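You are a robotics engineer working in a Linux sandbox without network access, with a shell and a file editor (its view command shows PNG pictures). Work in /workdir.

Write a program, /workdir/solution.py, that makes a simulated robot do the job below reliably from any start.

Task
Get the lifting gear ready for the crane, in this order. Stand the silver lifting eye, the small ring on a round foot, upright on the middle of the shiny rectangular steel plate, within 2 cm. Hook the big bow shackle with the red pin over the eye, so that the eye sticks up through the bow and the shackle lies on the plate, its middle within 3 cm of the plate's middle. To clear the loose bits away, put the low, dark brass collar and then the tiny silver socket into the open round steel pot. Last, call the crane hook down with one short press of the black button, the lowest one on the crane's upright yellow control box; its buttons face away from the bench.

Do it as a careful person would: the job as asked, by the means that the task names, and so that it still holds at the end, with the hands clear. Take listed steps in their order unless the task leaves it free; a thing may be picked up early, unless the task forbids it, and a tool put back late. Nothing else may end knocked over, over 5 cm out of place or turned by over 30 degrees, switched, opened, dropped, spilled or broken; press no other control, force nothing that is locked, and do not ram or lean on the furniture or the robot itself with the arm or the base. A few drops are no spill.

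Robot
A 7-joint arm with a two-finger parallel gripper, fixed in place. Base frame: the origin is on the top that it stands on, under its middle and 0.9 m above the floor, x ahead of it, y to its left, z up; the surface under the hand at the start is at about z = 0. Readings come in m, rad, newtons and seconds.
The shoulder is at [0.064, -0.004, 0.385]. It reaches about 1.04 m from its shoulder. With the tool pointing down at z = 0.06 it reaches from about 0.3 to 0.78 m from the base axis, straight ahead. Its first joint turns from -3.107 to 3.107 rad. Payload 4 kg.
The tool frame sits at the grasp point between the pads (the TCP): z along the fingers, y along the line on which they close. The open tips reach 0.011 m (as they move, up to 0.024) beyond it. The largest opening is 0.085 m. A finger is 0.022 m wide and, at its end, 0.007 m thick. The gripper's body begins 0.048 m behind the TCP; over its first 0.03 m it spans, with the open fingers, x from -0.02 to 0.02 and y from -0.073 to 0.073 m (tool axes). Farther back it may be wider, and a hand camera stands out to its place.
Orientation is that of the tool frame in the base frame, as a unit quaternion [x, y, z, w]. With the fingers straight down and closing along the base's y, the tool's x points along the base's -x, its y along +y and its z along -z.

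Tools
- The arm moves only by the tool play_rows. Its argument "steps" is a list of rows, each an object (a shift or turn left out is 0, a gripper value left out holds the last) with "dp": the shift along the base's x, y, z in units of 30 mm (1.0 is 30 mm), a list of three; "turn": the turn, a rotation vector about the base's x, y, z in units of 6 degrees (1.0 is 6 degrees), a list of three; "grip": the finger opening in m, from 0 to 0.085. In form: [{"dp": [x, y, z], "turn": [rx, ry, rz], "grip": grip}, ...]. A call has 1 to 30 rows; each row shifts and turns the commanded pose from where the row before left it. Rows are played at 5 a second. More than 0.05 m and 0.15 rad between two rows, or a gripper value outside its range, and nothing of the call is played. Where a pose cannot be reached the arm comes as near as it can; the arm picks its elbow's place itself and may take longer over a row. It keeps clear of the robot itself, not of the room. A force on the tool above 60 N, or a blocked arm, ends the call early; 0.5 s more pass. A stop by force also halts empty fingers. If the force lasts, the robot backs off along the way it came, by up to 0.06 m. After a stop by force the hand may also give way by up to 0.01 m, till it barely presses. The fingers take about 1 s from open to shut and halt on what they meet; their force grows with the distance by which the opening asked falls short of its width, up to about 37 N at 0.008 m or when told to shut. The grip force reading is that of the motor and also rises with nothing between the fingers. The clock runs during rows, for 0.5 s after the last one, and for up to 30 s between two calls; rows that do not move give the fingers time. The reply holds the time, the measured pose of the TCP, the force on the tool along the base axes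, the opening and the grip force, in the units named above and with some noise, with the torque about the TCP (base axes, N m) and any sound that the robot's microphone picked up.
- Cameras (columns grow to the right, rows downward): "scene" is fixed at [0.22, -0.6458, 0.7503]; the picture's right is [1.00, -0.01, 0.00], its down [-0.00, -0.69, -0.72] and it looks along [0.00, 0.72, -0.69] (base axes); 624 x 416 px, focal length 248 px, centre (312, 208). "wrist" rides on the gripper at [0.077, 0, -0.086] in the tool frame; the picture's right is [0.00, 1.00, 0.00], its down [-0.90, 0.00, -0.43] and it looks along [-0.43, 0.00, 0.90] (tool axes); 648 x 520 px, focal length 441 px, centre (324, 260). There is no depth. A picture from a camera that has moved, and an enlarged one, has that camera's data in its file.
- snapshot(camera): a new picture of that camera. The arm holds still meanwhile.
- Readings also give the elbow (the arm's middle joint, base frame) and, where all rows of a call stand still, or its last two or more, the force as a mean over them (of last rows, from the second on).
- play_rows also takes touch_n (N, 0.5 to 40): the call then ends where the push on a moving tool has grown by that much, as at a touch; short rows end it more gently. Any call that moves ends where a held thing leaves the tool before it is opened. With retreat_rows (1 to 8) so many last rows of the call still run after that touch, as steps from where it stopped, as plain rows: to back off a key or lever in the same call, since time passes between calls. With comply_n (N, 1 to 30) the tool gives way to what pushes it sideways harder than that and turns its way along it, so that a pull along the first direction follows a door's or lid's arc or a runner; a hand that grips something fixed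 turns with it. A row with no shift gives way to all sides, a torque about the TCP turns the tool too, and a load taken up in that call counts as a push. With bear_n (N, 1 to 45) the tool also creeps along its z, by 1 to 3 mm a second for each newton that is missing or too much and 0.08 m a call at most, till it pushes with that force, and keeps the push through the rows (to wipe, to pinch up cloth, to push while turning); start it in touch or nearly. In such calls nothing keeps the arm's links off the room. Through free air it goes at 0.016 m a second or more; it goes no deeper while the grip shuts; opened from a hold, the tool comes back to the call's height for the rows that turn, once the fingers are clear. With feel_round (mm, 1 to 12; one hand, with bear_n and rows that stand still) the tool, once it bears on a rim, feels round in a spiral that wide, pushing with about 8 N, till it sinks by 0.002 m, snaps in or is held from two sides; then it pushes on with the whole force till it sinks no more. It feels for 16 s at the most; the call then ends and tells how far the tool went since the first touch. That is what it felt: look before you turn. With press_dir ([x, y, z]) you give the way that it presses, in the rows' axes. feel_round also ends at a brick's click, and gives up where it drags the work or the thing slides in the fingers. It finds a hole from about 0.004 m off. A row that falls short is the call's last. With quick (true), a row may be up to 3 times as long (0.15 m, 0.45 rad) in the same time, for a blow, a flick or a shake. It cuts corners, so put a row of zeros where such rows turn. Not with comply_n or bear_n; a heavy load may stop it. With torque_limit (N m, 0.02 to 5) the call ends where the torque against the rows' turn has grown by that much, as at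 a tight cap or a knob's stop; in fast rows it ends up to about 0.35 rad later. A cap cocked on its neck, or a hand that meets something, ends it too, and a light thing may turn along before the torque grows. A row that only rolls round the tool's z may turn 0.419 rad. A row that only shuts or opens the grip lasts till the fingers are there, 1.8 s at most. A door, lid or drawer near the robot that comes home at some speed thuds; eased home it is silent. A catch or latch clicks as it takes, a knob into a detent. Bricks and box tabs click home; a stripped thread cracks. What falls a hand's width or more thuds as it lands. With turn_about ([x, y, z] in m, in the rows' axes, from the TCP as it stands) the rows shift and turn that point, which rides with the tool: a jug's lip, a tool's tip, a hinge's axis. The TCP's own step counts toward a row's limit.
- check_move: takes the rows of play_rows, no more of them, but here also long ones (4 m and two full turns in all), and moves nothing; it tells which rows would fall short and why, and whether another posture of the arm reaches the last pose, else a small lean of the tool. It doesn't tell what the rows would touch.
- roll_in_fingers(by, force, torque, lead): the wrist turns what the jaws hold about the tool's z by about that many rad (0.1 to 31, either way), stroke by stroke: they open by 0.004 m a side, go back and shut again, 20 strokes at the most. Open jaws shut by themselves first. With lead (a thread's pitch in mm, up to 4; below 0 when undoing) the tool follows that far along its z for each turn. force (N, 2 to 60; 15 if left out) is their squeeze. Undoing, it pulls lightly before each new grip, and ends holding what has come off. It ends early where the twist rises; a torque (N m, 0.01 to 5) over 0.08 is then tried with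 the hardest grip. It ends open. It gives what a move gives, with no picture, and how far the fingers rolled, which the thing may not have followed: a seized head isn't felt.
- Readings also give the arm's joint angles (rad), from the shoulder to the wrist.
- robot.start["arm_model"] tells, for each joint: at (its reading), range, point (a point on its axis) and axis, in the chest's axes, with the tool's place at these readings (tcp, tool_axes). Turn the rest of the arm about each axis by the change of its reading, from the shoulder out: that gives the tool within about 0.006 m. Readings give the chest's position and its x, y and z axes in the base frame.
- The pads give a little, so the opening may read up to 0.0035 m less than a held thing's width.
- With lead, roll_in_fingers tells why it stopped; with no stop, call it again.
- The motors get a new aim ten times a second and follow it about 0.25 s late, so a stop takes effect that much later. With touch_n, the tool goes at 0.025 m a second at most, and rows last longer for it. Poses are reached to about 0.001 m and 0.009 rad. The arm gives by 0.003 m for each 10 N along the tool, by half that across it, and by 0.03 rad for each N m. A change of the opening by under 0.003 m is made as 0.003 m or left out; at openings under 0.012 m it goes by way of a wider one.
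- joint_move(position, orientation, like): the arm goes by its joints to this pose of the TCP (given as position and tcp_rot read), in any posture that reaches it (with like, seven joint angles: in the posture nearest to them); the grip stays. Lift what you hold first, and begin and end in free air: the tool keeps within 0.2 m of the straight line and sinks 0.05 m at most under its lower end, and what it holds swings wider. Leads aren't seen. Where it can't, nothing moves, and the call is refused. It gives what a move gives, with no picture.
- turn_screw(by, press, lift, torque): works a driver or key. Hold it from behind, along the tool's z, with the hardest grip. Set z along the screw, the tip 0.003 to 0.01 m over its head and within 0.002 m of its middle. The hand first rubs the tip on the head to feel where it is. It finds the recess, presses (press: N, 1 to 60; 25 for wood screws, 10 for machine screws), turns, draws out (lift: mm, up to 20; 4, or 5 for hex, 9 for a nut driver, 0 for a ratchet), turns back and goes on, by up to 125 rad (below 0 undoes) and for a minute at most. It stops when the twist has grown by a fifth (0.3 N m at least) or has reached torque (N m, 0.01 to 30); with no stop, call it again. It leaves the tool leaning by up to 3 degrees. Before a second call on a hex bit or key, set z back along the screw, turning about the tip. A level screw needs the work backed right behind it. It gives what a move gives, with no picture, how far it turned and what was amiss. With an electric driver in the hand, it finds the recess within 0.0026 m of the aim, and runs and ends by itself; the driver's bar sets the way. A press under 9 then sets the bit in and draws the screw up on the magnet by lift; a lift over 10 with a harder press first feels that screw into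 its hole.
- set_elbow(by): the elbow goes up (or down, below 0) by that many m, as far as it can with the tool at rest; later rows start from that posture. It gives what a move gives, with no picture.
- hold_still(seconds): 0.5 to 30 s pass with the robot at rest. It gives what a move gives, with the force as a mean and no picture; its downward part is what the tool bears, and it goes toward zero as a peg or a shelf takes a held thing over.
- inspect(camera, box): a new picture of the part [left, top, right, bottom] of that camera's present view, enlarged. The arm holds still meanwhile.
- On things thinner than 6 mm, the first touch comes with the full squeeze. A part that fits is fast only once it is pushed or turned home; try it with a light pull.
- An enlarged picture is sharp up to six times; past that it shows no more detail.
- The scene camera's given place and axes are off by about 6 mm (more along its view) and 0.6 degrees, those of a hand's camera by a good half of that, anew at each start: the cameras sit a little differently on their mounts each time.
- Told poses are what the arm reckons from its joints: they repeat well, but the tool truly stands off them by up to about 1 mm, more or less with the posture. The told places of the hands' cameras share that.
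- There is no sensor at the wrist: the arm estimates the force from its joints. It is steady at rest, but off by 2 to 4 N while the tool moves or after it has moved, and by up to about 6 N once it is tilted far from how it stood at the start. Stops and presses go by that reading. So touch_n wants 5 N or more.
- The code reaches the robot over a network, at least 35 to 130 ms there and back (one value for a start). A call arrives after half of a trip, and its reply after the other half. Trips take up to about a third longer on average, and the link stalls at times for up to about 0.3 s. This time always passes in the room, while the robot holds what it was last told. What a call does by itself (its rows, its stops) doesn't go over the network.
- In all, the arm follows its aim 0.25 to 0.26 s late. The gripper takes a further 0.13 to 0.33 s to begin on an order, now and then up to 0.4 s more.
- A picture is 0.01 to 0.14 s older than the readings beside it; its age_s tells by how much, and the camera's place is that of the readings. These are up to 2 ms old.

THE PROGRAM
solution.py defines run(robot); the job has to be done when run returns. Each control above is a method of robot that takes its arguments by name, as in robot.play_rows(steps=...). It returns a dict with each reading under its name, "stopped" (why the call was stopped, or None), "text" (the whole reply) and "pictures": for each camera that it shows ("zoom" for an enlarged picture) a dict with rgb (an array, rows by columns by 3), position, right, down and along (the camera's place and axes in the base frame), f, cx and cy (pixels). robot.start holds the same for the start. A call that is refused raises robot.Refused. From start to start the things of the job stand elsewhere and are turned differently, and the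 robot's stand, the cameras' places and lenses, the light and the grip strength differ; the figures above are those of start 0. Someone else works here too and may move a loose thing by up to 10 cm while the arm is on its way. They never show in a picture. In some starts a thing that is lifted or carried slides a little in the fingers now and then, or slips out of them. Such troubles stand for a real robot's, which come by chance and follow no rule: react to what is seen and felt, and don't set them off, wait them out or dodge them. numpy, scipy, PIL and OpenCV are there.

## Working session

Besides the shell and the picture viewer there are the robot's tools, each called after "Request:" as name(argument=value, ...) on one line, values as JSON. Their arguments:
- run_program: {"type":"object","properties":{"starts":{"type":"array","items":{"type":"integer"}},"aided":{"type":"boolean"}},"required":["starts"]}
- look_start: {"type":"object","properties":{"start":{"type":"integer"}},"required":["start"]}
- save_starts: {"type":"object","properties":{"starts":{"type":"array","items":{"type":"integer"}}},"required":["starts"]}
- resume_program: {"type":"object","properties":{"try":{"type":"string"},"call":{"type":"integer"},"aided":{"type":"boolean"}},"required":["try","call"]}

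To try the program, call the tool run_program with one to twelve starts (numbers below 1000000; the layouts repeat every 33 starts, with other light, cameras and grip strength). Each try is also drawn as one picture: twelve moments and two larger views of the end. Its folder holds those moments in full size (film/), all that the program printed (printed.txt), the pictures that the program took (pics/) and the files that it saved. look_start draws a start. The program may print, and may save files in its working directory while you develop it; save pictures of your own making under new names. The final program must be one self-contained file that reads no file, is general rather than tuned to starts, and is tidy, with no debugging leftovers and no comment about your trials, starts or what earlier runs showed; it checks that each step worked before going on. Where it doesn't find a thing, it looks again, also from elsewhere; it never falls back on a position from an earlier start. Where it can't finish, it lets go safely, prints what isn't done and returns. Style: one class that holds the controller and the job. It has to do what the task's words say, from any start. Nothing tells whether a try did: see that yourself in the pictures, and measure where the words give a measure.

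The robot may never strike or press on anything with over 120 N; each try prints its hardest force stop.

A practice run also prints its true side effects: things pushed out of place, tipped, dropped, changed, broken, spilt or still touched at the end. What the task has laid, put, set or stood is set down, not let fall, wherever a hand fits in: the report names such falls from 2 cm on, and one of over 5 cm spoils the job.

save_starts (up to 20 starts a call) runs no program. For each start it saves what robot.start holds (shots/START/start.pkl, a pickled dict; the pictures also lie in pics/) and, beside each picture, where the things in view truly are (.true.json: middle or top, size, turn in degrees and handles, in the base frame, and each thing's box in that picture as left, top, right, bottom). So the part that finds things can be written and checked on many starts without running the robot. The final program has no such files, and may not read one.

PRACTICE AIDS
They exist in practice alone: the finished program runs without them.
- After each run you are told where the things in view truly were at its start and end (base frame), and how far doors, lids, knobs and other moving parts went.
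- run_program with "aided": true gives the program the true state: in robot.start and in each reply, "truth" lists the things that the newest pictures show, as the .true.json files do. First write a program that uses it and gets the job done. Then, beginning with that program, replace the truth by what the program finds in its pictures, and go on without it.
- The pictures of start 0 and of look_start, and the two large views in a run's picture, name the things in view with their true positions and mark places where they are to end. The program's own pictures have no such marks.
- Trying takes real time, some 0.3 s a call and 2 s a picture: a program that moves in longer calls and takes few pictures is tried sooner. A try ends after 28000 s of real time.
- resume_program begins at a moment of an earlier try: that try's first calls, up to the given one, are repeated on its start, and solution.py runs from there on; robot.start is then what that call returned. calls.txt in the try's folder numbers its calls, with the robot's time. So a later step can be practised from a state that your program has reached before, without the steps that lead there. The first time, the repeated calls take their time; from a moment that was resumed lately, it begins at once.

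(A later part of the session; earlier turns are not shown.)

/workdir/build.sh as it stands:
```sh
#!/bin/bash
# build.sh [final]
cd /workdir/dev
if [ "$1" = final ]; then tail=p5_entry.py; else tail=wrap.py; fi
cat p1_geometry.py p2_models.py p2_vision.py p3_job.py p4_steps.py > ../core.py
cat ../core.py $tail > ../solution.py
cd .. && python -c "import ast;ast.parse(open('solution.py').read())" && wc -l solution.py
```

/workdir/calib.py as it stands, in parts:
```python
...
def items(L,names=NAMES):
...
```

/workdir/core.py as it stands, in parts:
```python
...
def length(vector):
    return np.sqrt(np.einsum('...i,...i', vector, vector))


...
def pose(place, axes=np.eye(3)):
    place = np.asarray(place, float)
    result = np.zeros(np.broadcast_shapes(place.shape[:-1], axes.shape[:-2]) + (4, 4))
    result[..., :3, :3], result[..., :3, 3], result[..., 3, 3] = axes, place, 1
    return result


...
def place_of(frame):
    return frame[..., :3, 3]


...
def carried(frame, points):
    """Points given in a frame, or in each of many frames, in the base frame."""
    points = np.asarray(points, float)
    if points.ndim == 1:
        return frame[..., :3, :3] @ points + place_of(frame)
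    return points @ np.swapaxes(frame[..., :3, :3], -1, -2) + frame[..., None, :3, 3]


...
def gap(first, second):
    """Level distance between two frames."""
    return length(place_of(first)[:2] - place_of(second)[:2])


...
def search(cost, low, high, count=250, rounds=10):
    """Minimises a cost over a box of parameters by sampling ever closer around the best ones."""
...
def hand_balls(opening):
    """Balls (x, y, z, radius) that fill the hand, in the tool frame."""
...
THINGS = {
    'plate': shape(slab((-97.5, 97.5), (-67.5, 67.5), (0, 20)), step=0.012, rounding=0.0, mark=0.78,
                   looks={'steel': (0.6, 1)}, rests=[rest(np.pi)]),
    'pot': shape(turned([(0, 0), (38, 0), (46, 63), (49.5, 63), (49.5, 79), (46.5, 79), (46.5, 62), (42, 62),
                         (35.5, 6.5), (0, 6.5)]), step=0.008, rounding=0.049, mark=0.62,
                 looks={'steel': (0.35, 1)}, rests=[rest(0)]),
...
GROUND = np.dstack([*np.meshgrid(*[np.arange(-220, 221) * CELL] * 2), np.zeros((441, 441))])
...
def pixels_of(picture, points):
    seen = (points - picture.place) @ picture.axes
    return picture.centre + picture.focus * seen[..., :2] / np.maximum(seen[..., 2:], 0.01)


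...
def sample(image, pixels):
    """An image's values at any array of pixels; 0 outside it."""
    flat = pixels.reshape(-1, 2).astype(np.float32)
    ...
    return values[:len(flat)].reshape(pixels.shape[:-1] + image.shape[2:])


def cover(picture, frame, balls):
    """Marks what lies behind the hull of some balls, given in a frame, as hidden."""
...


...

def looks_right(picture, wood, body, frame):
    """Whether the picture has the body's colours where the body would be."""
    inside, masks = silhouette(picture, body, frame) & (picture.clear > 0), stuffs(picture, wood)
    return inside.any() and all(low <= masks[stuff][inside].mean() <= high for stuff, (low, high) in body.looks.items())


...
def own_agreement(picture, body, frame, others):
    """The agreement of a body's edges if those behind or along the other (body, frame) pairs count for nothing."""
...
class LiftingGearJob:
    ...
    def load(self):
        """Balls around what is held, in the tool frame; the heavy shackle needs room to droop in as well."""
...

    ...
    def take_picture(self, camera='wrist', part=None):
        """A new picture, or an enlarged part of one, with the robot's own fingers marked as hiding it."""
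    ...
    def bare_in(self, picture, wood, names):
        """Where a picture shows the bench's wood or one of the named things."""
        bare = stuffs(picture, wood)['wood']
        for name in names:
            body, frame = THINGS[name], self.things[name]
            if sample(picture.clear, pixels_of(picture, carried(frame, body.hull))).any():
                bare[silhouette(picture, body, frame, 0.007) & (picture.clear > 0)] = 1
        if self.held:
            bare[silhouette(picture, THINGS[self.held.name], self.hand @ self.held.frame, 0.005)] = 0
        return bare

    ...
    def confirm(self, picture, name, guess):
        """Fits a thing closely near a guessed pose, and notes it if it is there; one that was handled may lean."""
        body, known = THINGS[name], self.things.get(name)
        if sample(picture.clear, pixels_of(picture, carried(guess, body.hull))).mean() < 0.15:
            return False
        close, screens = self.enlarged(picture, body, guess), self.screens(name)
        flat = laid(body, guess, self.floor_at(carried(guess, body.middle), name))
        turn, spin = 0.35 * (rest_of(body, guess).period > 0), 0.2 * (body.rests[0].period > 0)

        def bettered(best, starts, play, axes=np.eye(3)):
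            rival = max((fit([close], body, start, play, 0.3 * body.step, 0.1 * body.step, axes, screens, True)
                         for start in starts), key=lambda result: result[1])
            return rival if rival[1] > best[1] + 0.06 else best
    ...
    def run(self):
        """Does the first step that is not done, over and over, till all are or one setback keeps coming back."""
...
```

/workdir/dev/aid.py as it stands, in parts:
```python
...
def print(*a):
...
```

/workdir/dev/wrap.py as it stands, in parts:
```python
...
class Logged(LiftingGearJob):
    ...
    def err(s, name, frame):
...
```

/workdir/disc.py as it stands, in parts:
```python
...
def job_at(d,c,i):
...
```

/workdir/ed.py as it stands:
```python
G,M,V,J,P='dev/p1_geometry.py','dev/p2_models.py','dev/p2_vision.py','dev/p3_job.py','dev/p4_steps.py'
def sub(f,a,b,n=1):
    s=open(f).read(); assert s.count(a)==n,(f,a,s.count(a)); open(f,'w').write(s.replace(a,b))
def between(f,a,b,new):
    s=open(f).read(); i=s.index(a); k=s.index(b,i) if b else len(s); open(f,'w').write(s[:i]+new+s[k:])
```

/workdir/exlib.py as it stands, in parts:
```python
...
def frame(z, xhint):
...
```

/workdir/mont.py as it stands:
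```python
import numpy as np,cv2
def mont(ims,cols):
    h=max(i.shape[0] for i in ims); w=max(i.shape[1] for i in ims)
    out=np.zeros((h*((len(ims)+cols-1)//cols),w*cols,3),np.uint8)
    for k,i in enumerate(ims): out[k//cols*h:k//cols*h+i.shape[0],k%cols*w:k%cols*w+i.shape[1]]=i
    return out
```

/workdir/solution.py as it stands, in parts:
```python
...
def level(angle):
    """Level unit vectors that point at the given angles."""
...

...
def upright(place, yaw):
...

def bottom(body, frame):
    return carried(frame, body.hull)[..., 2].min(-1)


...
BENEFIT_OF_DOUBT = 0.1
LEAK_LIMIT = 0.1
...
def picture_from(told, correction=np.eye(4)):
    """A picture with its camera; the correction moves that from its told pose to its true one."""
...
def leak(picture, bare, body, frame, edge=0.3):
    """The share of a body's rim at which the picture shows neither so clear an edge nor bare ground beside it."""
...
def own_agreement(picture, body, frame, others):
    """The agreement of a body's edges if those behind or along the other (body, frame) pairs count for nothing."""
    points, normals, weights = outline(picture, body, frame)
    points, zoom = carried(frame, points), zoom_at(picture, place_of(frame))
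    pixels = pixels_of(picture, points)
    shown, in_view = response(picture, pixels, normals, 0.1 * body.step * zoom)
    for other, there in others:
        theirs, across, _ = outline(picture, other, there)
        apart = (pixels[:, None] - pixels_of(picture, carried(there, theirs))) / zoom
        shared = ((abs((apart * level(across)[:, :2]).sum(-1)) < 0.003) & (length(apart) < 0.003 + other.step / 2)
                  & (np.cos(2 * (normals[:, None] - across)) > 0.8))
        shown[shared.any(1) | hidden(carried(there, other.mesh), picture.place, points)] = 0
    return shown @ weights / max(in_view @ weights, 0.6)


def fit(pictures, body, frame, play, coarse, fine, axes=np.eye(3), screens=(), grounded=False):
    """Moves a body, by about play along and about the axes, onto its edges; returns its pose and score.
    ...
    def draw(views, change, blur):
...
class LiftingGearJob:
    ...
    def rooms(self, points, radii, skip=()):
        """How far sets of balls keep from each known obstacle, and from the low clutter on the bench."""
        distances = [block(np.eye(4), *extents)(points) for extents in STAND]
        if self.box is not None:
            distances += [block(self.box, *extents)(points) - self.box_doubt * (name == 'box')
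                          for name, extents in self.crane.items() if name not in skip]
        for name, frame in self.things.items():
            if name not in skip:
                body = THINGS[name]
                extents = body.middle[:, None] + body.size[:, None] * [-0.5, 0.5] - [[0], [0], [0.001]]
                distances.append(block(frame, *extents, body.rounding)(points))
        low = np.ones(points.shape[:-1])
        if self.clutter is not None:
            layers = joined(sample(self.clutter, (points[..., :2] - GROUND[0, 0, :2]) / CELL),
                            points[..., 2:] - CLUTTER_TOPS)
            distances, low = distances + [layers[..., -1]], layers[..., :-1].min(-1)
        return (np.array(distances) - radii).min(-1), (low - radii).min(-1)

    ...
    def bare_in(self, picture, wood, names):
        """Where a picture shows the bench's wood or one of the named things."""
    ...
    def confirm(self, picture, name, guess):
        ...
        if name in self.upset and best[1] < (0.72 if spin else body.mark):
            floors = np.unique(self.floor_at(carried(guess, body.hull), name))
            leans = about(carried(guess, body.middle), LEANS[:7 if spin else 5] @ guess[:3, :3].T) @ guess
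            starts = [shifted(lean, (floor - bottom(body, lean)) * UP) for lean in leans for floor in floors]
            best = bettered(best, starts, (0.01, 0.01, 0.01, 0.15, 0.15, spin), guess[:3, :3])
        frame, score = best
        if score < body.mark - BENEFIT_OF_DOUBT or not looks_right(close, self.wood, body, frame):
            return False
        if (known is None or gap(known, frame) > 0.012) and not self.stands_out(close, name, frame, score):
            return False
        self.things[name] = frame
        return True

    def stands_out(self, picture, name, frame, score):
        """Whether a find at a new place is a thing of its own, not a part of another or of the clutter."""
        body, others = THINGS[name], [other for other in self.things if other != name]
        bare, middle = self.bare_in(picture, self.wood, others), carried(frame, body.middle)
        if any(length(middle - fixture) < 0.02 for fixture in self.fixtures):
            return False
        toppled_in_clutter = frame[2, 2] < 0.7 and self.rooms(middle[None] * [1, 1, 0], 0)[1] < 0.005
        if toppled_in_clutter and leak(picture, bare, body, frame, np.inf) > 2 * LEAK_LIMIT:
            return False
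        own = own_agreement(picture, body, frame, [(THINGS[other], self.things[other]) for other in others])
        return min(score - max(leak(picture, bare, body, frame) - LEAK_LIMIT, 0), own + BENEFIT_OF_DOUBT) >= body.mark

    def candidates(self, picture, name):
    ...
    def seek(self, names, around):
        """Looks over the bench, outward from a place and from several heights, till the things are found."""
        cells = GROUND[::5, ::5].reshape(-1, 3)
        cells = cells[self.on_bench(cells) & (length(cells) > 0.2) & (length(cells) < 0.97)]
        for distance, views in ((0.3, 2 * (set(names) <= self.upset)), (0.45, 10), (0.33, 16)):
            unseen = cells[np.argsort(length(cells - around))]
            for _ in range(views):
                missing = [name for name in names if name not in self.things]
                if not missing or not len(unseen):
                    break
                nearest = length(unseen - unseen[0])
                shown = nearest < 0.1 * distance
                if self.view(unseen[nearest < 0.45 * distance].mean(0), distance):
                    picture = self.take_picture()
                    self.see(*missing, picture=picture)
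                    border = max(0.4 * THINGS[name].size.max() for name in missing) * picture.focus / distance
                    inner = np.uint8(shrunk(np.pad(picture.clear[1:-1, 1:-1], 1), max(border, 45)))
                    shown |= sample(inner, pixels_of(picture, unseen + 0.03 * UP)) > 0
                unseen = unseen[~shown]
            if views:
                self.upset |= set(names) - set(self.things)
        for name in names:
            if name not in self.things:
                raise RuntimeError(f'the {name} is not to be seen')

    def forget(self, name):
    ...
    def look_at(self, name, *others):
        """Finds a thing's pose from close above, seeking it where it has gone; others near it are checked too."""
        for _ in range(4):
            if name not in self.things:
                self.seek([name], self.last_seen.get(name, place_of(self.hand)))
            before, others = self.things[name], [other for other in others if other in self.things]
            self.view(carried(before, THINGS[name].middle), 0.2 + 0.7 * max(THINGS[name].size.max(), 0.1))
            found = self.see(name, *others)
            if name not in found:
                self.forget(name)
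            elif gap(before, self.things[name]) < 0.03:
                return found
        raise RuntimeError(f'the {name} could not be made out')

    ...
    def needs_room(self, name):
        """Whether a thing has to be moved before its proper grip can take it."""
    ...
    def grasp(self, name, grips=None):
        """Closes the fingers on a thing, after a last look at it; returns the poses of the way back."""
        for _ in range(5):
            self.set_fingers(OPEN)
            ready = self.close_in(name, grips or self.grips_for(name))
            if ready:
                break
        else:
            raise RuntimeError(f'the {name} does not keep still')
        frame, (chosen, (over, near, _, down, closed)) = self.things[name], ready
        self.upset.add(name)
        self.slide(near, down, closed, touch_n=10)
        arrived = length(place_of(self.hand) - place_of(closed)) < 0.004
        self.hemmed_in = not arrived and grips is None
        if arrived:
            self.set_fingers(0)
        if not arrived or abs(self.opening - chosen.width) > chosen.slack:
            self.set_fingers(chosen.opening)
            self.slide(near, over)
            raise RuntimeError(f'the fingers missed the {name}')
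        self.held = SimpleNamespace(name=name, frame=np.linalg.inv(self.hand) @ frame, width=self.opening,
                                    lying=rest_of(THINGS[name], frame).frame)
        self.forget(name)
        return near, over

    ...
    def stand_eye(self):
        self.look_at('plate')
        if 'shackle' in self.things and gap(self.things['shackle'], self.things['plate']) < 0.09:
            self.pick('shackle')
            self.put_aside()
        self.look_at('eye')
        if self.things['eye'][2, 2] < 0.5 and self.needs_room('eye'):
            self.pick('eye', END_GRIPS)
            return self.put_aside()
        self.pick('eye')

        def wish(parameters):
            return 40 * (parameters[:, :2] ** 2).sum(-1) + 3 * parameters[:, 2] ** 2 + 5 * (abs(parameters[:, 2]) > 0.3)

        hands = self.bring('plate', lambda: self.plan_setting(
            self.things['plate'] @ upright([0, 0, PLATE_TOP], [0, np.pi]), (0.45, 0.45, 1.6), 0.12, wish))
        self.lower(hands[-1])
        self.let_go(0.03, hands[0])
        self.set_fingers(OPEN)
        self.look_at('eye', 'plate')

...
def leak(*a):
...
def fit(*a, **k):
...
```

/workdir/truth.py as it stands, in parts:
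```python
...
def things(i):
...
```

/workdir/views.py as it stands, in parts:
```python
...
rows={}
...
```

```bash
cd /workdir; cat > socs.py <<'E'
import glob,re,sys,numpy as np
T=[];F=[];X=[]
for d in sorted(glob.glob('runs/02[0-8]*')+glob.glob('runs/01[5-9]*')+glob.glob('runs/03*')):
    try: L=open(d+'/notes.txt').read().split('\n')
    except Exception: continue
    for l in L:
        if l.endswith('stand_eye'): break
        m=re.search(r'confirm (socket) (True|False) ([\d./]+).*err \[(-?\d+), (-?\d+), (-?\d+)\]',l)
        m2=re.search(r'confirm (socket) (True|False) ([\d./]+).* at \[',l)
        if m:
            s=max(map(float,m.group(3).split('/'))); e=np.hypot(int(m.group(4)),int(m.group(5)))
            (T if m.group(2)=='True' and e<15 else F if e<15 else X).append((s,m.group(2),d[5:],l.split()[0]))
        elif m2: X.append((max(map(float,m2.group(3).split('/'))),m2.group(2),d[5:],l.split()[0]))
print('real accepted',len(T),np.percentile([t[0] for t in T],[0,5,10,25,50,75,100]))
print('real rejected',sorted(F))
print('false',len(X),sorted(X)[-25:])
E
python socs.py
cat > owns.py <<'E'
"""own_agreement of every logged, true confirm of a toppled thing."""
import sys,glob,re,numpy as np,core as S,rl,disc
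for d in sum([sorted(glob.glob('runs/'+a+'*')) for a in sys.argv[1:]],[]):
    try: L=[l for l in open(d+'/notes.txt') if re.search(r'confirm (socket|collar|eye) True.*tilt ([5-9]\d|1\d\d)',l)]
    except OSError: continue
    if not L: continue
    d,c=rl.load(d); out=[]
    for l in L:
        i=int(l.split()[0]); n=l.split()[4]
        try:
            f=c[i+1][3]['things'][n]; j=disc.job_at(d,c,i); p=j.take_picture(); b=S.THINGS[n]
            own=S.own_agreement(p,b,f,[(S.THINGS[o],g) for o,g in j.things.items() if o!=n])
            sc=max(map(float,l.split()[6].split('/')))
            out.append('%s%s %.2f/%.2f'%(n[:3],'P' if 'pot' in j.things and S.gap(f,j.things['pot'])<0.045 else '',sc,own))
        except Exception as e: out.append('?')
    print(d[5:],*out,sep='  ',flush=True)
E
export OMP_NUM_THREADS=1; python owns.py 01 02
```

```text
real accepted 149 [0.56 0.57 0.58 0.6  0.64 0.68 0.8 ]
real rejected [(0.19, 'False', '025_start2021', '36'), (0.25, 'False', '025_start2021', '39'), (0.32, 'False', '025_start2021', '53'), (0.36, 'False', '020_start105', '20'), (0.37, 'False', '027_start3', '193'), (0.39, 'False', '026_start2021', '245'), (0.41, 'False', '026_start2021', '244'), (0.42, 'False', '026_start2021', '201'), (0.43, 'False', '026_start2021', '153'), (0.44, 'False', '026_start2021', '191'), (0.45, 'False', '026_start2021', '192'), (0.46, 'False', '022_start2000', '20'), (0.51, 'False', '026_start2021', '195'), (0.51, 'False', '027_start3', '28'), (0.53, 'False', '023_start2032', '24'), (0.55, 'False', '020_start124', '16'), (0.55, 'False', '021_start151', '19'), (0.55, 'False', '022_start2000', '16'), (0.55, 'False', '026_start13', '23'), (0.55, 'False', '026_start2021', '152'), (0.56, 'False', '020_start105', '19'), (0.6, 'False', '027_start41', '244'),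 (0.63, 'False', '027_start41', '268')]
false 329 [(0.81, 'True', '026_start2021', '486'), (0.81, 'True', '026_start2021', '501'), (0.81, 'True', '026_start2021', '508'), (0.81, 'True', '026_start2021', '523'), (0.81, 'True', '026_start2021', '544'), (0.81, 'True', '026_start2021', '560'), (0.81, 'True', '026_start2021', '568'), (0.81, 'True', '027_start41', '39'), (0.82, 'True', '026_start2021', '277'), (0.82, 'True', '026_start2021', '318'), (0.82, 'True', '026_start2021', '371'), (0.82, 'True', '026_start2021', '380'), (0.82, 'True', '026_start2021', '392'), (0.82, 'True', '026_start2021', '406'), (0.82, 'True', '026_start2021', '462'), (0.82, 'True', '026_start2021', '470'), (0.82, 'True', '026_start2021', '516'), (0.82, 'True', '026_start2021', '530'), (0.82, 'True', '026_start2021', '552'), (0.82, 'True', '026_start2021', '576'), (0.82, 'True', '027_start13', '25'), (0.83, 'True', '026_start2021', '325'), (0.85, 'True', '027_start3', '38'), (0.86, 'True', '027_start3', '138'), (0.86, 'True', '027_start3', '42')]
015_start1  soc 0.58/0.58  soc 0.73/0.73  soc 0.69/0.71  soc 0.71/0.71  soc 0.72/0.72  soc 0.64/0.58  soc 0.72/0.72  soc 0.72/0.72  soc 0.55/0.55  soc 0.63/0.63  soc 0.73/0.73  soc 0.58/0.58  socP 0.55/0.21  socP 0.52/0.27  socP 0.50/0.27  socP 0.58/0.29
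015_start2  soc 0.69/0.61  soc 0.74/0.74  soc 0.57/0.57  soc 0.73/0.73  soc 0.59/0.59  soc 0.69/0.00
016_start1  socP 0.71/0.45
016_start2  socP 0.61/0.23
016_start3  socP 0.68/0.48
017_start14  eye 0.69/0.51  eye 0.64/0.36  eye 0.68/0.67  eye 0.67/0.68  eye 0.63/0.63  eye 0.63/0.78  eye 0.74/0.64  eye 0.62/0.53  eye 0.73/0.66  eye 0.74/0.64  eye 0.68/0.67
017_start4  socP 0.84/0.84
017_start5  socP 0.70/0.62
018_start0  socP 0.69/0.49
018_start14  socP 0.60/0.51
018_start30  socP 0.73/0.52
018_start4  eye 0.61/0.57  eye 0.68/0.47  eye 0.58/0.50  eye 0.61/0.57  socP 0.78/0.69
020_start100  eye 0.68/0.54  eye 0.61/0.58  eye 0.65/0.52  eye 0.62/0.52  eye 0.62/0.59  eye 0.61/0.58  eye 0.63/0.51  eye 0.61/0.52  eye 0.62/0.41  eye 0.65/0.50  eye 0.67/0.49  eye 0.64/0.63  eye 0.67/0.51  eye 0.67/0.43  eye 0.66/0.44  eye 0.63/0.42  socP 0.52/0.25
020_start114  socP 0.72/0.48
020_start121  col 0.74/0.74  col 0.71/0.71  col 0.80/0.73  col 0.85/0.85  col 0.83/0.83  colP 0.70/0.69
020_start124  soc 0.69/0.69  soc 0.73/0.68  soc 0.62/0.60  soc 0.66/0.66  soc 0.69/0.69  soc 0.67/0.67  soc 0.73/0.73  soc 0.58/0.58  soc 0.69/0.69  soc 0.67/0.67  soc 0.69/0.69  soc 0.68/0.68  soc 0.69/0.69  soc 0.66/0.66  soc 0.67/0.67  soc 0.71/0.71  soc 0.70/0.70  soc 0.70/0.70  soc 0.71/0.71  soc 0.70/0.70  soc 0.70/0.70  soc 0.71/0.71  soc 0.73/0.73  soc 0.72/0.72  soc 0.70/0.70  soc 0.68/0.68  soc 0.73/0.73  soc 0.70/0.70  soc 0.71/0.71  soc 0.69/0.69  soc 0.71/0.71  soc 0.72/0.72  soc 0.69/0.69  soc 0.72/0.73  soc 0.72/0.73  soc 0.71/0.71  soc 0.74/0.74
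020_start125  socP 0.73/0.44
020_start131  socP 0.73/0.51
021_start100  soc 0.70/-0.01  soc 0.60/-0.02  soc 0.50/0.02  soc 0.65/0.00  soc 0.58/0.04  soc 0.57/-0.00  soc 0.64/0.01  soc 0.60/-0.03  soc 0.54/0.17  soc 0.61/-0.00  soc 0.60/0.19  soc 0.54/0.01  soc 0.56/0.19  soc 0.54/0.03  soc 0.62/-0.01  soc 0.65/0.00  soc 0.65/0.01  soc 0.64/-0.01  soc 0.59/-0.08  soc 0.65/0.00  soc 0.61/-0.02  soc 0.68/0.00  soc 0.63/-0.03  soc 0.59/-0.08  soc 0.65/0.00  soc 0.66/-0.02  soc 0.59/0.40  soc 0.58/0.08  soc 0.62/0.00  soc 0.57/0.00  soc 0.58/0.01  soc 0.65/0.00  soc 0.67/-0.00  soc 0.67/0.00  soc 0.63/-0.00  soc 0.65/0.00  soc 0.68/0.00  soc 0.65/0.00  soc 0.66/-0.00  soc 0.62/0.00  soc 0.67/0.00  soc 0.73/0.00  soc 0.63/0.00  soc 0.67/0.00  soc 0.66/0.00  soc 0.63/0.00  soc 0.60/0.00  soc 0.65/0.00  soc 0.64/-0.00  soc 0.64/-0.00  soc 0.62/0.00  soc 0.56/-0.01  soc 0.62/-0.00  soc 0.60/0.00  soc 0.60/-0.00  soc 0.59/-0.01  soc 0.69/0.00  soc 0.69/0.00
021_start137  socP 0.64/0.62
021_start140  socP 0.68/0.42
022_start1995  soc 0.68/0.68  soc 0.75/0.73  soc 0.68/0.68  soc 0.76/0.73  socP 0.57/0.34
022_start1996  socP 0.78/0.71
022_start1997  socP 0.69/0.53
022_start2002  socP 0.76/0.61
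022_start2003  socP 0.78/0.73
023_start2014  socP 0.67/0.64
023_start2045  socP 0.72/0.60
024_start2021  eye 0.76/0.75  soc 0.64/0.56  eye 0.75/0.74  eye 0.73/0.72  eye 0.72/0.70  col 0.68/0.69  col 0.69/0.59  col 0.64/0.59  col 0.63/0.57  col 0.64/0.60  col 0.62/0.58  col 0.64/0.59  col 0.69/0.59
025_start2021  soc 0.74/0.74  soc 0.58/0.58  soc 0.66/0.66  soc 0.66/0.66
026_start2021  soc 0.71/0.71  soc 0.61/0.57  soc 0.67/0.67  soc 0.72/0.65  socP 0.57/0.07  soc 0.60/0.61  soc 0.79/0.79  soc 0.60/0.60  soc 0.57/0.57  soc 0.56/0.53  soc 0.75/0.75  soc 0.80/0.80  soc 0.81/0.81  soc 0.81/0.81  soc 0.82/0.82  soc 0.81/0.80  soc 0.81/0.81  soc 0.81/0.81  soc 0.81/0.81  soc 0.82/0.82  soc 0.83/0.82  soc 0.80/0.80  soc 0.81/0.81  soc 0.80/0.80  soc 0.81/0.81  soc 0.81/0.81  soc 0.82/0.81  soc 0.82/0.80  soc 0.47/0.47  soc 0.82/0.82  soc 0.76/0.74  soc 0.82/0.82  soc 0.81/0.81  soc 0.81/0.81  soc 0.81/0.81  soc 0.81/0.81  soc 0.80/0.80  soc 0.81/0.81  soc 0.47/0.47  soc 0.82/0.81  soc 0.82/0.82  soc 0.80/0.80  soc 0.81/0.81  soc 0.76/0.72  soc 0.81/0.81  soc 0.81/0.81  soc 0.82/0.81  soc 0.81/0.80  soc 0.82/0.81  soc 0.76/0.74  soc 0.81/0.81  soc 0.82/0.82  soc 0.81/0.81  soc 0.81/0.80  soc 0.82/0.82
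026_start8  soc 0.56/0.56  soc 0.63/0.63  soc 0.61/0.61  soc 0.62/0.62  ?
027_start13  soc 0.82/0.82  soc 0.65/0.64
027_start2021  soc 0.77/0.77  soc 0.59/0.55  soc 0.57/0.57  soc 0.58/0.58  soc 0.80/0.80  soc 0.59/0.59  soc 0.59/0.55  soc 0.59/0.48  soc 0.80/0.80  soc 0.77/0.77  soc 0.58/0.57  soc 0.59/0.59  soc 0.56/0.45  soc 0.69/0.68  soc 0.63/0.63  soc 0.61/0.61  soc 0.59/0.08  soc 0.68/0.12  socP 0.80/0.63  socP 0.79/0.60  ?
027_start3  soc 0.85/0.83  soc 0.86/0.86  soc 0.68/0.68  soc 0.86/0.86  soc 0.68/0.68  soc 0.54/0.54  ?
027_start41  soc 0.81/0.81  soc 0.60/0.54  soc 0.56/0.56
028_start2101  soc 0.67/0.67  soc 0.58/0.58  soc 0.66/0.66  soc 0.69/0.71  socP 0.66/0.48
028_start2105  socP 0.65/0.43
028_start2106  socP 0.72/0.65
028_start2111  socP 0.57/0.20
```

```bash
cd /workdir; cat >> views.py <<'E'
print('---- area (m2) searched before each thing is reached: ahead / mean / nearest')
R=[]
for k in sorted(rows):
    st=rows[k][-1][1]; box=st['box']; ahead=S.SHOULDER*[1,1,0]+0.4*box[:3,0]
    cells=S.GROUND[::5,::5].reshape(-1,3); cells=cells[(S.carried(np.linalg.inv(box),cells)[:,1]>S.BENCH_EDGE)&(S.length(cells)>0.2)&(S.length(cells)<0.97)]
    r=[]
    for n,f in st['things'].items():
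        p=S.place_of(f); O=np.array([ahead]+[S.place_of(g) for m,g in st['things'].items() if m!=n])
        costs=[lambda q:S.length(q-ahead),lambda q:S.length(q-O.mean(0)),lambda q:S.length(q[...,None,:]-O).min(-1)]
        r.append([(c(cells)<=c(p)).sum()*0.025**2 for c in costs])
    R.append(np.max(r,0))
print(np.round(np.percentile(R,[50,90,100],axis=0),2), len(cells)*0.025**2)
E
python views.py | tail -5
```

```text
32 [4, 4, 3, 7, 7] {'pla': 0.25, 'sha': 0.14, 'eye': 0.01, 'col': 0.13, 'soc': 0.4, 'pot': 0.4}
---- area (m2) searched before each thing is reached: ahead / mean / nearest
[[0.43 0.39 0.43]
 [0.61 0.5  0.57]
 [0.68 0.54 0.65]] 2.110625
```

```bash
cd /workdir; cp -r dev dev_old/pre_fix; python - <<'E'
from ed import *
sub(J,"""        if (known is None or gap(known, frame) > 0.012) and not self.stands_out(close, name, frame, score):
            return False
        self.things[name] = frame
        return True
""","""        if toppled(frame) and self.own_score(close, name, frame) < body.mark / 2:
            return False
        if (known is None or gap(known, frame) > 0.012) and not self.stands_out(close, name, frame, score):
            return False
        self.things[name] = frame
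        return True

    def own_score(self, picture, name, frame):
        others = [(THINGS[other], there) for other, there in self.things.items() if other != name]
        return own_agreement(picture, THINGS[name], frame, others)
""")
sub(J,"""        body, others = THINGS[name], [other for other in self.things if other != name]
        bare, middle = self.bare_in(picture, self.wood, others), carried(frame, body.middle)
""","""        body = THINGS[name]
        bare, middle = self.bare_in(picture, self.wood, set(self.things) - {name}), carried(frame, body.middle)
""")
sub(J,"""        toppled_in_clutter = frame[2, 2] < 0.7 and self.rooms(middle[None] * [1, 1, 0], 0)[1] < 0.005
        if toppled_in_clutter and leak(picture, bare, body, frame, np.inf) > 2 * LEAK_LIMIT:
            return False
        own = own_agreement(picture, body, frame, [(THINGS[other], self.things[other]) for other in others])
        return min(score - max(leak(picture, bare, body, frame) - LEAK_LIMIT, 0), own + BENEFIT_OF_DOUBT) >= body.mark
""","""        in_clutter = self.rooms(middle[None] * [1, 1, 0], 0)[1] < 0.005
        if toppled(frame) and in_clutter and leak(picture, bare, body, frame, np.inf) > 2 * LEAK_LIMIT:
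            return False
        score -= max(leak(picture, bare, body, frame) - LEAK_LIMIT, 0)
        return min(score, self.own_score(picture, name, frame) + BENEFIT_OF_DOUBT) >= body.mark
""")
sub(J,'''        """Looks over the bench, outward from a place and from several heights, till the things are found."""''',
'''        """Looks over the bench from several heights, outward from a place and from the things found so far."""''')
sub(J,"""(0.45, 10), (0.33, 16)):
            unseen = cells[np.argsort(length(cells - around))]
""","""(0.45, 12), (0.33, 18)):
            unseen = cells
""")
sub(J,"""                nearest = length(unseen - unseen[0])
""","""                found = [place_of(self.things[name]) for name in names if name not in missing]
                nearest = length(unseen - unseen[length(unseen - np.mean([around] + found, 0)).argmin()])
""")
sub(J,"""            if views:
                self.upset |= set(names) - set(self.things)
        for name in names:
""","""        self.upset |= set(names) - set(self.things)
        for name in names:
""")
sub(M,"""def bottom(body, frame):""","""def toppled(frame):
    return frame[2, 2] < 0.7


def bottom(body, frame):""")
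sub(P,"""        else:
            raise RuntimeError(f'the {name} does not keep still')
        frame, (chosen""","""        else:
            self.forget(name)
            raise RuntimeError(f'the {name} does not keep still')
        frame, (chosen""")
sub(P,"if self.things['eye'][2, 2] < 0.5 and self.needs_room('eye'):","if toppled(self.things['eye']) and self.needs_room('eye'):")
sub(V,"""        shared = ((abs((apart * level(across)[:, :2]).sum(-1)) < 0.003) & (length(apart) < 0.003 + other.step / 2)
""","""        near = max(0.003, 0.4 * other.step)
        shared = ((abs((apart * level(across)[:, :2]).sum(-1)) < near) & (length(apart) < near + other.step / 2)
""")
E
./build.sh; cat > f9b.py <<'E'
import json,numpy as np,cv2,core as S,rl,importlib.util,sys
from mont import mont
d='runs/029_start5009/pics/'
sp=importlib.util.spec_from_file_location('old','runs/029_start5009/solution.py'); O=importlib.util.module_from_spec(sp); sp.loader.exec_module(O)
def P(n):
    t=json.load(open(d+n+'.json')); t['rgb']=cv2.imread(d+n+'.png')[:,:,::-1].copy(); p=S.picture_from(t); p.rgb=t['rgb']; return p
pl=S.THINGS['plate']; so=S.THINGS['socket']
plate=S.upright([0.0163,-0.4133,0],2.307); corner=np.array([0.032,-0.531,0])
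plates=[S.fit([P(n)],pl,plate,(0.01,0.01,0,0,0,0.1),0.004,0.0012) for n in ('021_wrist','032_wrist','040_wrist','048_wrist')]
print([(S.place_of(f).round(4),round(s,2)) for f,s in plates])
p=P('087_zoom'); res=[]; R=np.random.default_rng(1)
for k in range(160):
    g=S.upright(corner+[0.005,0.015,0]+R.normal(size=3)*[.012,.012,0]+[0,0,0.02*(k%2)],R.uniform(0,6.28))@so.rests[1].frame
    res.append(S.fit([p],so,g,(0.008,0.008,0,0,0,0.35),0.3*so.step,0.1*so.step))
res.sort(key=lambda r:-r[1]); ims=[]
for f,s in res[:12:2]:
    print('%.2f'%s,S.place_of(f).round(3),'old',['%.2f'%O.own_agreement(p,so,f,[(pl,q)]) for q,_ in plates],'new',['%.2f'%S.own_agreement(p,so,f,[(pl,q)]) for q,_ in plates])
    im=p.rgb[:,:,::-1].copy(); rl.draw(im,p,so,f); rl.draw(im,p,pl,plates[0][0],(0,255,0)); ims.append(cv2.resize(im,None,fx=.75,fy=.75))
cv2.imwrite('view/m.png',mont(ims,3))
E
export OMP_NUM_THREADS=1; python f9b.py
```

```text
1734 solution.py
[(array([ 0.0173, -0.4177,  0.    ]), np.float64(0.88)), (array([ 0.0147, -0.4164,  0.    ]), np.float64(0.93)), (array([ 0.0171, -0.4191,  0.    ]), np.float64(0.81)), (array([ 0.0171, -0.4163,  0.    ]), np.float64(0.98))]
0.42 [ 0.06  -0.486  0.029] old ['0.46', '0.46', '0.46', '0.46'] new ['0.46', '0.46', '0.46', '0.46']
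0.39 [ 0.042 -0.504  0.009] old ['0.00', '0.00', '0.00', '0.00'] new ['0.00', '0.00', '0.00', '0.00']
0.39 [ 0.049 -0.504  0.029] old ['0.26', '0.26', '0.26', '0.26'] new ['0.26', '0.00', '0.26', '0.26']
0.39 [ 0.049 -0.504  0.029] old ['0.26', '0.26', '0.26', '0.26'] new ['0.26', '0.00', '0.26', '0.26']
0.39 [ 0.049 -0.504  0.029] old ['0.26', '0.26', '0.26', '0.26'] new ['0.26', '0.00', '0.26', '0.26']
0.39 [ 0.039 -0.501  0.009] old ['0.00', '0.00', '0.00', '0.00'] new ['0.00', '0.00', '0.00', '0.00']
```

View /workdir/view/m.png

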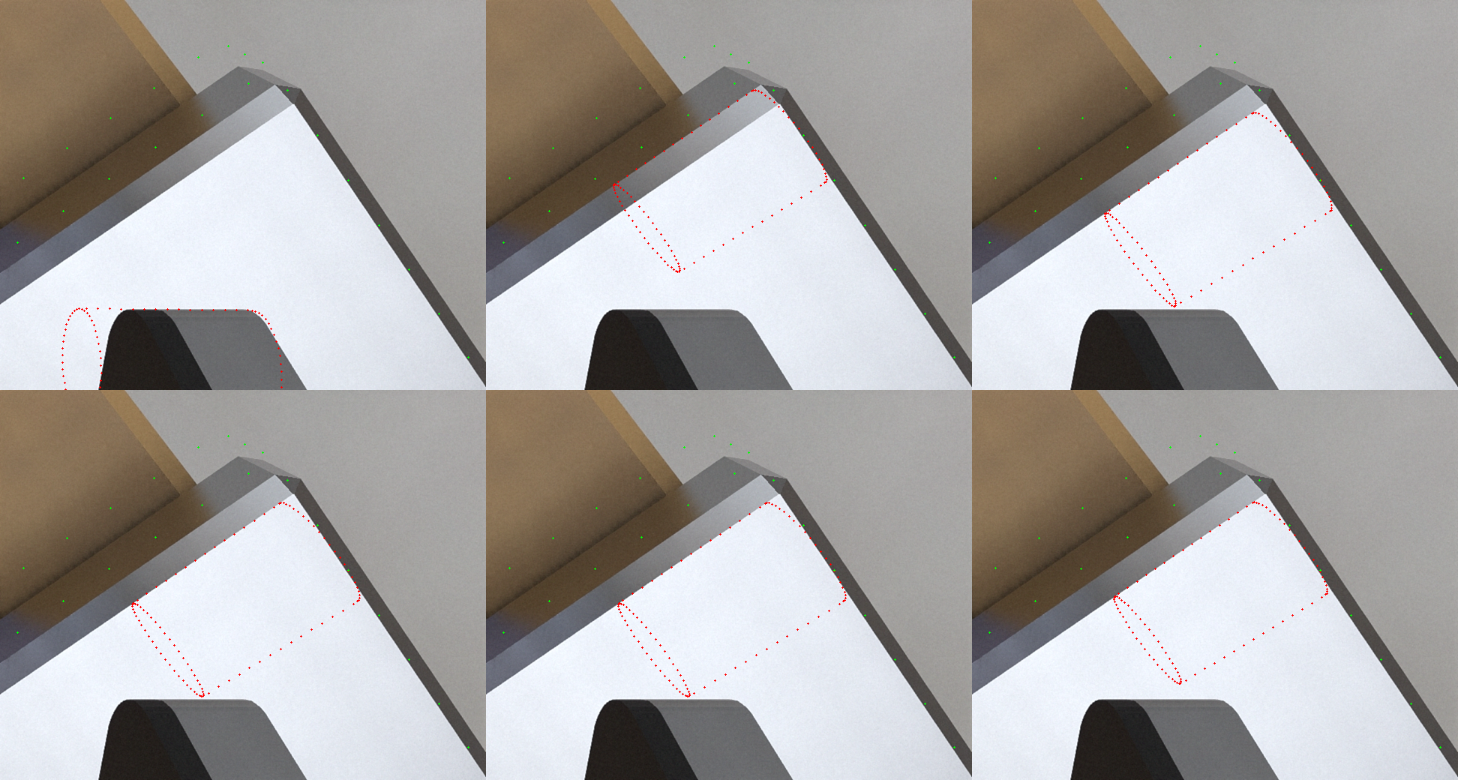

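```bash
cd /workdir; cat >> f9b.py <<'E'
print('--- with the finger mask')
w=P('086_wrist'); cam=S.pose(w.place,w.axes)
import pickle
c=pickle.load(open('runs/030_start5009/log.pkl','rb')); t=c[0][2]['pictures']['wrist']
from scipy.spatial.transform import Rotation
h0=S.pose(c[0][2]['position'],Rotation.from_quat(c[0][2]['tcp_rot']).as_matrix())
mount=np.linalg.inv(h0)@S.pose(t['position'],np.column_stack([t['right'],t['down'],t['along']]))
hand=cam@np.linalg.inv(mount); err=c[20][3]['camera_error']
t=json.load(open(d+'087_zoom.json')); t['rgb']=cv2.imread(d+'087_zoom.png')[:,:,::-1].copy(); p=S.picture_from(t,hand@err@np.linalg.inv(hand))
for finger in np.swapaxes(S.hand_balls(0.085)[:32].reshape(2,2,8,4),0,1):
    for link in (finger[:,:3],finger[:,2:5],finger[:,4:]): S.cover(p,hand,link.reshape(-1,4)+[0,0,0,0.003])
res=[]
for k in range(160):
    g=S.upright(corner+[0.005,0.015,0]+R.normal(size=3)*[.012,.012,0]+[0,0,0.02*(k%2)],R.uniform(0,6.28))@so.rests[1].frame
    res.append(S.fit([p],so,g,(0.008,0.008,0,0,0,0.35),0.3*so.step,0.1*so.step))
res.sort(key=lambda r:-r[1]); ims=[]
for f,s in res[:9:3]:
    print('%.2f'%s,S.place_of(f).round(3),'in view %.2f'%S.sample(p.clear,S.pixels_of(p,S.carried(f,so.hull))).mean(),'old',['%.2f'%O.own_agreement(p,so,f,[(pl,q)]) for q,_ in plates],'new',['%.2f'%S.own_agreement(p,so,f,[(pl,q)]) for q,_ in plates])
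    im=t['rgb'][:,:,::-1].copy(); im[p.clear==0]//=2; rl.draw(im,p,so,f); rl.draw(im,p,pl,plates[0][0],(0,255,0)); ims.append(cv2.resize(im,None,fx=.75,fy=.75))
cv2.imwrite('view/m.png',mont(ims,3))
E
export OMP_NUM_THREADS=1; python f9b.py | tail -4
```

```text
--- with the finger mask
0.49 [ 0.049 -0.507  0.029] in view 0.75 old ['0.35', '0.00', '0.35', '0.35'] new ['0.00', '0.00', '0.35', '0.00']
0.48 [ 0.039 -0.503  0.009] in view 0.75 old ['0.01', '0.00', '0.01', '0.01'] new ['0.01', '0.00', '0.01', '0.01']
0.48 [ 0.039 -0.503  0.009] in view 0.75 old ['0.01', '0.00', '0.01', '0.01'] new ['0.01', '0.00', '0.01', '0.01']
```

View /workdir/view/m.png

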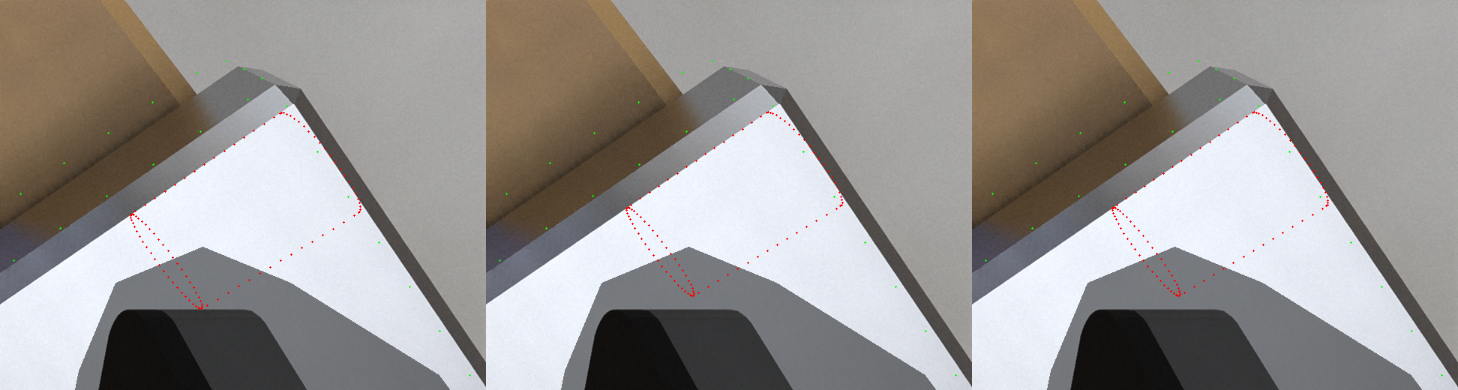

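```bash
cd /workdir; python - <<'E'
from ed import *
sub(V,"""def looks_right(picture""","""def share_in_view(picture, body, frame):
    return sample(picture.clear, pixels_of(picture, carried(frame, body.hull))).mean()


def looks_right(picture""")
sub(J,"""            if sample(picture.clear, pixels_of(picture, carried(frame, body.hull))).any():
""","""            if share_in_view(picture, body, frame) > 0:
""")
sub(J,"""        if sample(picture.clear, pixels_of(picture, carried(guess, body.hull))).mean() < 0.15:
""","""        if share_in_view(picture, body, guess) < 0.15:
""")
sub(J,"""        if toppled(frame) and in_clutter and leak(picture, bare, body, frame, np.inf) > 2 * LEAK_LIMIT:
            return False
""","""        if toppled(frame) and (share_in_view(picture, body, frame) < 0.9
                               or in_clutter and leak(picture, bare, body, frame, np.inf) > 2 * LEAK_LIMIT):
            return False
""")
E
./build.sh; awk 'length>120' core.py; sed -n '/def confirm/,/def forget/p' dev/p3_job.py
```

```text
1739 solution.py
    def confirm(self, picture, name, guess):
        """Fits a thing closely near a guessed pose, and notes it if it is there; one that was handled may lean."""
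        body, known = THINGS[name], self.things.get(name)
        if share_in_view(picture, body, guess) < 0.15:
            return False
        close, screens = self.enlarged(picture, body, guess), self.screens(name)
        flat = laid(body, guess, self.floor_at(carried(guess, body.middle), name))
        turn, spin = 0.35 * (rest_of(body, guess).period > 0), 0.2 * (body.rests[0].period > 0)

        def bettered(best, starts, play, axes=np.eye(3)):
            rival = max((fit([close], body, start, play, 0.3 * body.step, 0.1 * body.step, axes, screens, True)
                         for start in starts), key=lambda result: result[1])
            return rival if rival[1] > best[1] + 0.06 else best

        best = flat, 0
        if guess is known:
            best = bettered(best, [flat], (0.002, 0.002, 0, 0, 0, turn / 8))
        best = bettered(best, [flat], (0.008, 0.008, 0, 0, 0, turn))
        if name in self.upset and best[1] < (0.72 if spin else body.mark):
            floors = np.unique(self.floor_at(carried(guess, body.hull), name))
            leans = about(carried(guess, body.middle), LEANS[:7 if spin else 5] @ guess[:3, :3].T) @ guess
            starts = [shifted(lean, (floor - bottom(body, lean)) * UP) for lean in leans for floor in floors]
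            best = bettered(best, starts, (0.01, 0.01, 0.01, 0.15, 0.15, spin), guess[:3, :3])
        frame, score = best
        if score < body.mark - BENEFIT_OF_DOUBT or not looks_right(close, self.wood, body, frame):
            return False
        if toppled(frame) and self.own_score(close, name, frame) < body.mark / 2:
            return False
        if (known is None or gap(known, frame) > 0.012) and not self.stands_out(close, name, frame, score):
            return False
        self.things[name] = frame
        return True

    def own_score(self, picture, name, frame):
        others = [(THINGS[other], there) for other, there in self.things.items() if other != name]
        return own_agreement(picture, THINGS[name], frame, others)

    def stands_out(self, picture, name, frame, score):
        """Whether a find at a new place is a thing of its own, not a part of another or of the clutter."""
        body = THINGS[name]
        bare, middle = self.bare_in(picture, self.wood, set(self.things) - {name}), carried(frame, body.middle)
        if any(length(middle - fixture) < 0.02 for fixture in self.fixtures):
            return False
        in_clutter = self.rooms(middle[None] * [1, 1, 0], 0)[1] < 0.005
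        if toppled(frame) and (share_in_view(picture, body, frame) < 0.9
                               or in_clutter and leak(picture, bare, body, frame, np.inf) > 2 * LEAK_LIMIT):
            return False
        score -= max(leak(picture, bare, body, frame) - LEAK_LIMIT, 0)
        return min(score, self.own_score(picture, name, frame) + BENEFIT_OF_DOUBT) >= body.mark

    def candidates(self, picture, name):
        """Poses at which a picture may show a thing, the likeliest first; one that was handled may lie on its side."""
        body, masks = THINGS[name], stuffs(picture, self.wood)
        axis = np.arange(-1, 1, body.step)
        places = np.stack(np.meshgrid(axis, axis, [0.0]), -1).reshape(-1, 3)
        places = places[self.on_bench(places) & (length(places) < 1)]
        places[:, 2] = self.floor_at(places, name)
        window = int(0.7 * body.size.max() * picture.focus / picture.place[2]) + 1
        unlike_wood = cv2.blur(masks['dark'] + masks['steel'], (window, window))
        places = places[sample(unlike_wood, pixels_of(picture, places + 0.7 * body.size[2] * UP)) > 0.04]
        bare, guesses = self.bare_in(picture, self.wood, set(self.things) - {name}), []
        for lying in body.rests if name in self.upset else body.rests[:1]:
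            play = (body.step, body.step, 0, 0, 0, 4 * body.step / body.size.max() * (lying.period > 0))
            guesses += [fit([picture], body, guess, play, 0.4 * body.step, 0.001, screens=self.screens(name))
                        for guess in scan(picture, bare, body, lying, places)]
        return [frame for frame, score in sorted(guesses, key=lambda guess: -guess[1])
                if score > 0.35 and looks_right(picture, self.wood, body, frame)
                and leak(picture, bare, body, frame) < 2 * LEAK_LIMIT]

    def see(self, *names, picture=None):
        """Looks for things from where the hand is, first where they were; returns those that it found."""
        picture = picture or self.take_picture()
        found = [name for name in names
                 if (name in self.things and self.confirm(picture, name, self.things[name]))
                 or any(self.confirm(picture, name, guess) for guess in self.candidates(picture, name)[:5])]
        self.sweep(picture, self.bare_in(picture, self.wood, self.things))
        return found

    def seek(self, names, around):
        """Looks over the bench from several heights, outward from a place and from the things found so far."""
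        cells = GROUND[::5, ::5].reshape(-1, 3)
        cells = cells[self.on_bench(cells) & (length(cells) > 0.2) & (length(cells) < 0.97)]
        for distance, views in ((0.3, 2 * (set(names) <= self.upset)), (0.45, 12), (0.33, 18)):
            unseen = cells
            for _ in range(views):
                missing = [name for name in names if name not in self.things]
                if not missing or not len(unseen):
                    break
                found = [place_of(self.things[name]) for name in names if name not in missing]
                nearest = length(unseen - unseen[length(unseen - np.mean([around] + found, 0)).argmin()])
                shown = nearest < 0.1 * distance
                if self.view(unseen[nearest < 0.45 * distance].mean(0), distance):
                    picture = self.take_picture()
                    self.see(*missing, picture=picture)
                    border = max(0.4 * THINGS[name].size.max() for name in missing) * picture.focus / distance
                    inner = np.uint8(shrunk(np.pad(picture.clear[1:-1, 1:-1], 1), max(border, 45)))
                    shown |= sample(inner, pixels_of(picture, unseen + 0.03 * UP)) > 0
                unseen = unseen[~shown]
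        self.upset |= set(names) - set(self.things)
        for name in names:
            if name not in self.things:
                raise RuntimeError(f'the {name} is not to be seen')

    def forget(self, name):
```

```bash
cd /workdir; cat >> views.py <<'E'
pickle.dump({k:S.place_of(rows[k][-1][1]['things']['pot']) for k in rows},open('pots.pkl','wb'))
E
python views.py >/dev/null; cat > fin2.py <<'E'
"""The last enlarged look into the pot, and the last look at the plate, of each try of a run."""
import sys,glob,json,pickle,numpy as np,cv2
from mont import mont
pots=pickle.load(open('pots.pkl','rb')); ims=[]
for d in sum([sorted(glob.glob(f'runs/{a}_*')) for a in sys.argv[1:]],[]):
    s=int(d.split('start')[1]); pot=pots[s%33]; best=None
    for f in sorted(glob.glob(d+'/pics/*_zoom.json')):
        j=json.load(open(f)); p=np.array(j['position']); ray=np.array(j['along'])+np.array(j['right'])*(324-j['cx'])/j['f']+np.array(j['down'])*(260-j['cy'])/j['f']
        t=(0.05-p[2])/ray[2]; q=p+t*ray; w=648/j['f']*t
        if 0.13<w<0.26 and np.linalg.norm((q-pot)[:2])<0.115 and ray[2]<-0.75: best=f
    im=cv2.imread(best[:-5]+'.png') if best else np.zeros((520,648,3),np.uint8)
    im=cv2.resize(im,(372,298),interpolation=cv2.INTER_AREA); n=len(open(d+'/calls.txt').readlines())
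    cv2.putText(im,f"{s} {best and best.split('/')[-1][:3]} n={n}",(4,18),0,0.6,(0,255,255),2); ims.append(im)
cv2.imwrite('view/m.png',mont(ims,4))
E
python fin2.py 029
```

```text
(no output)
```

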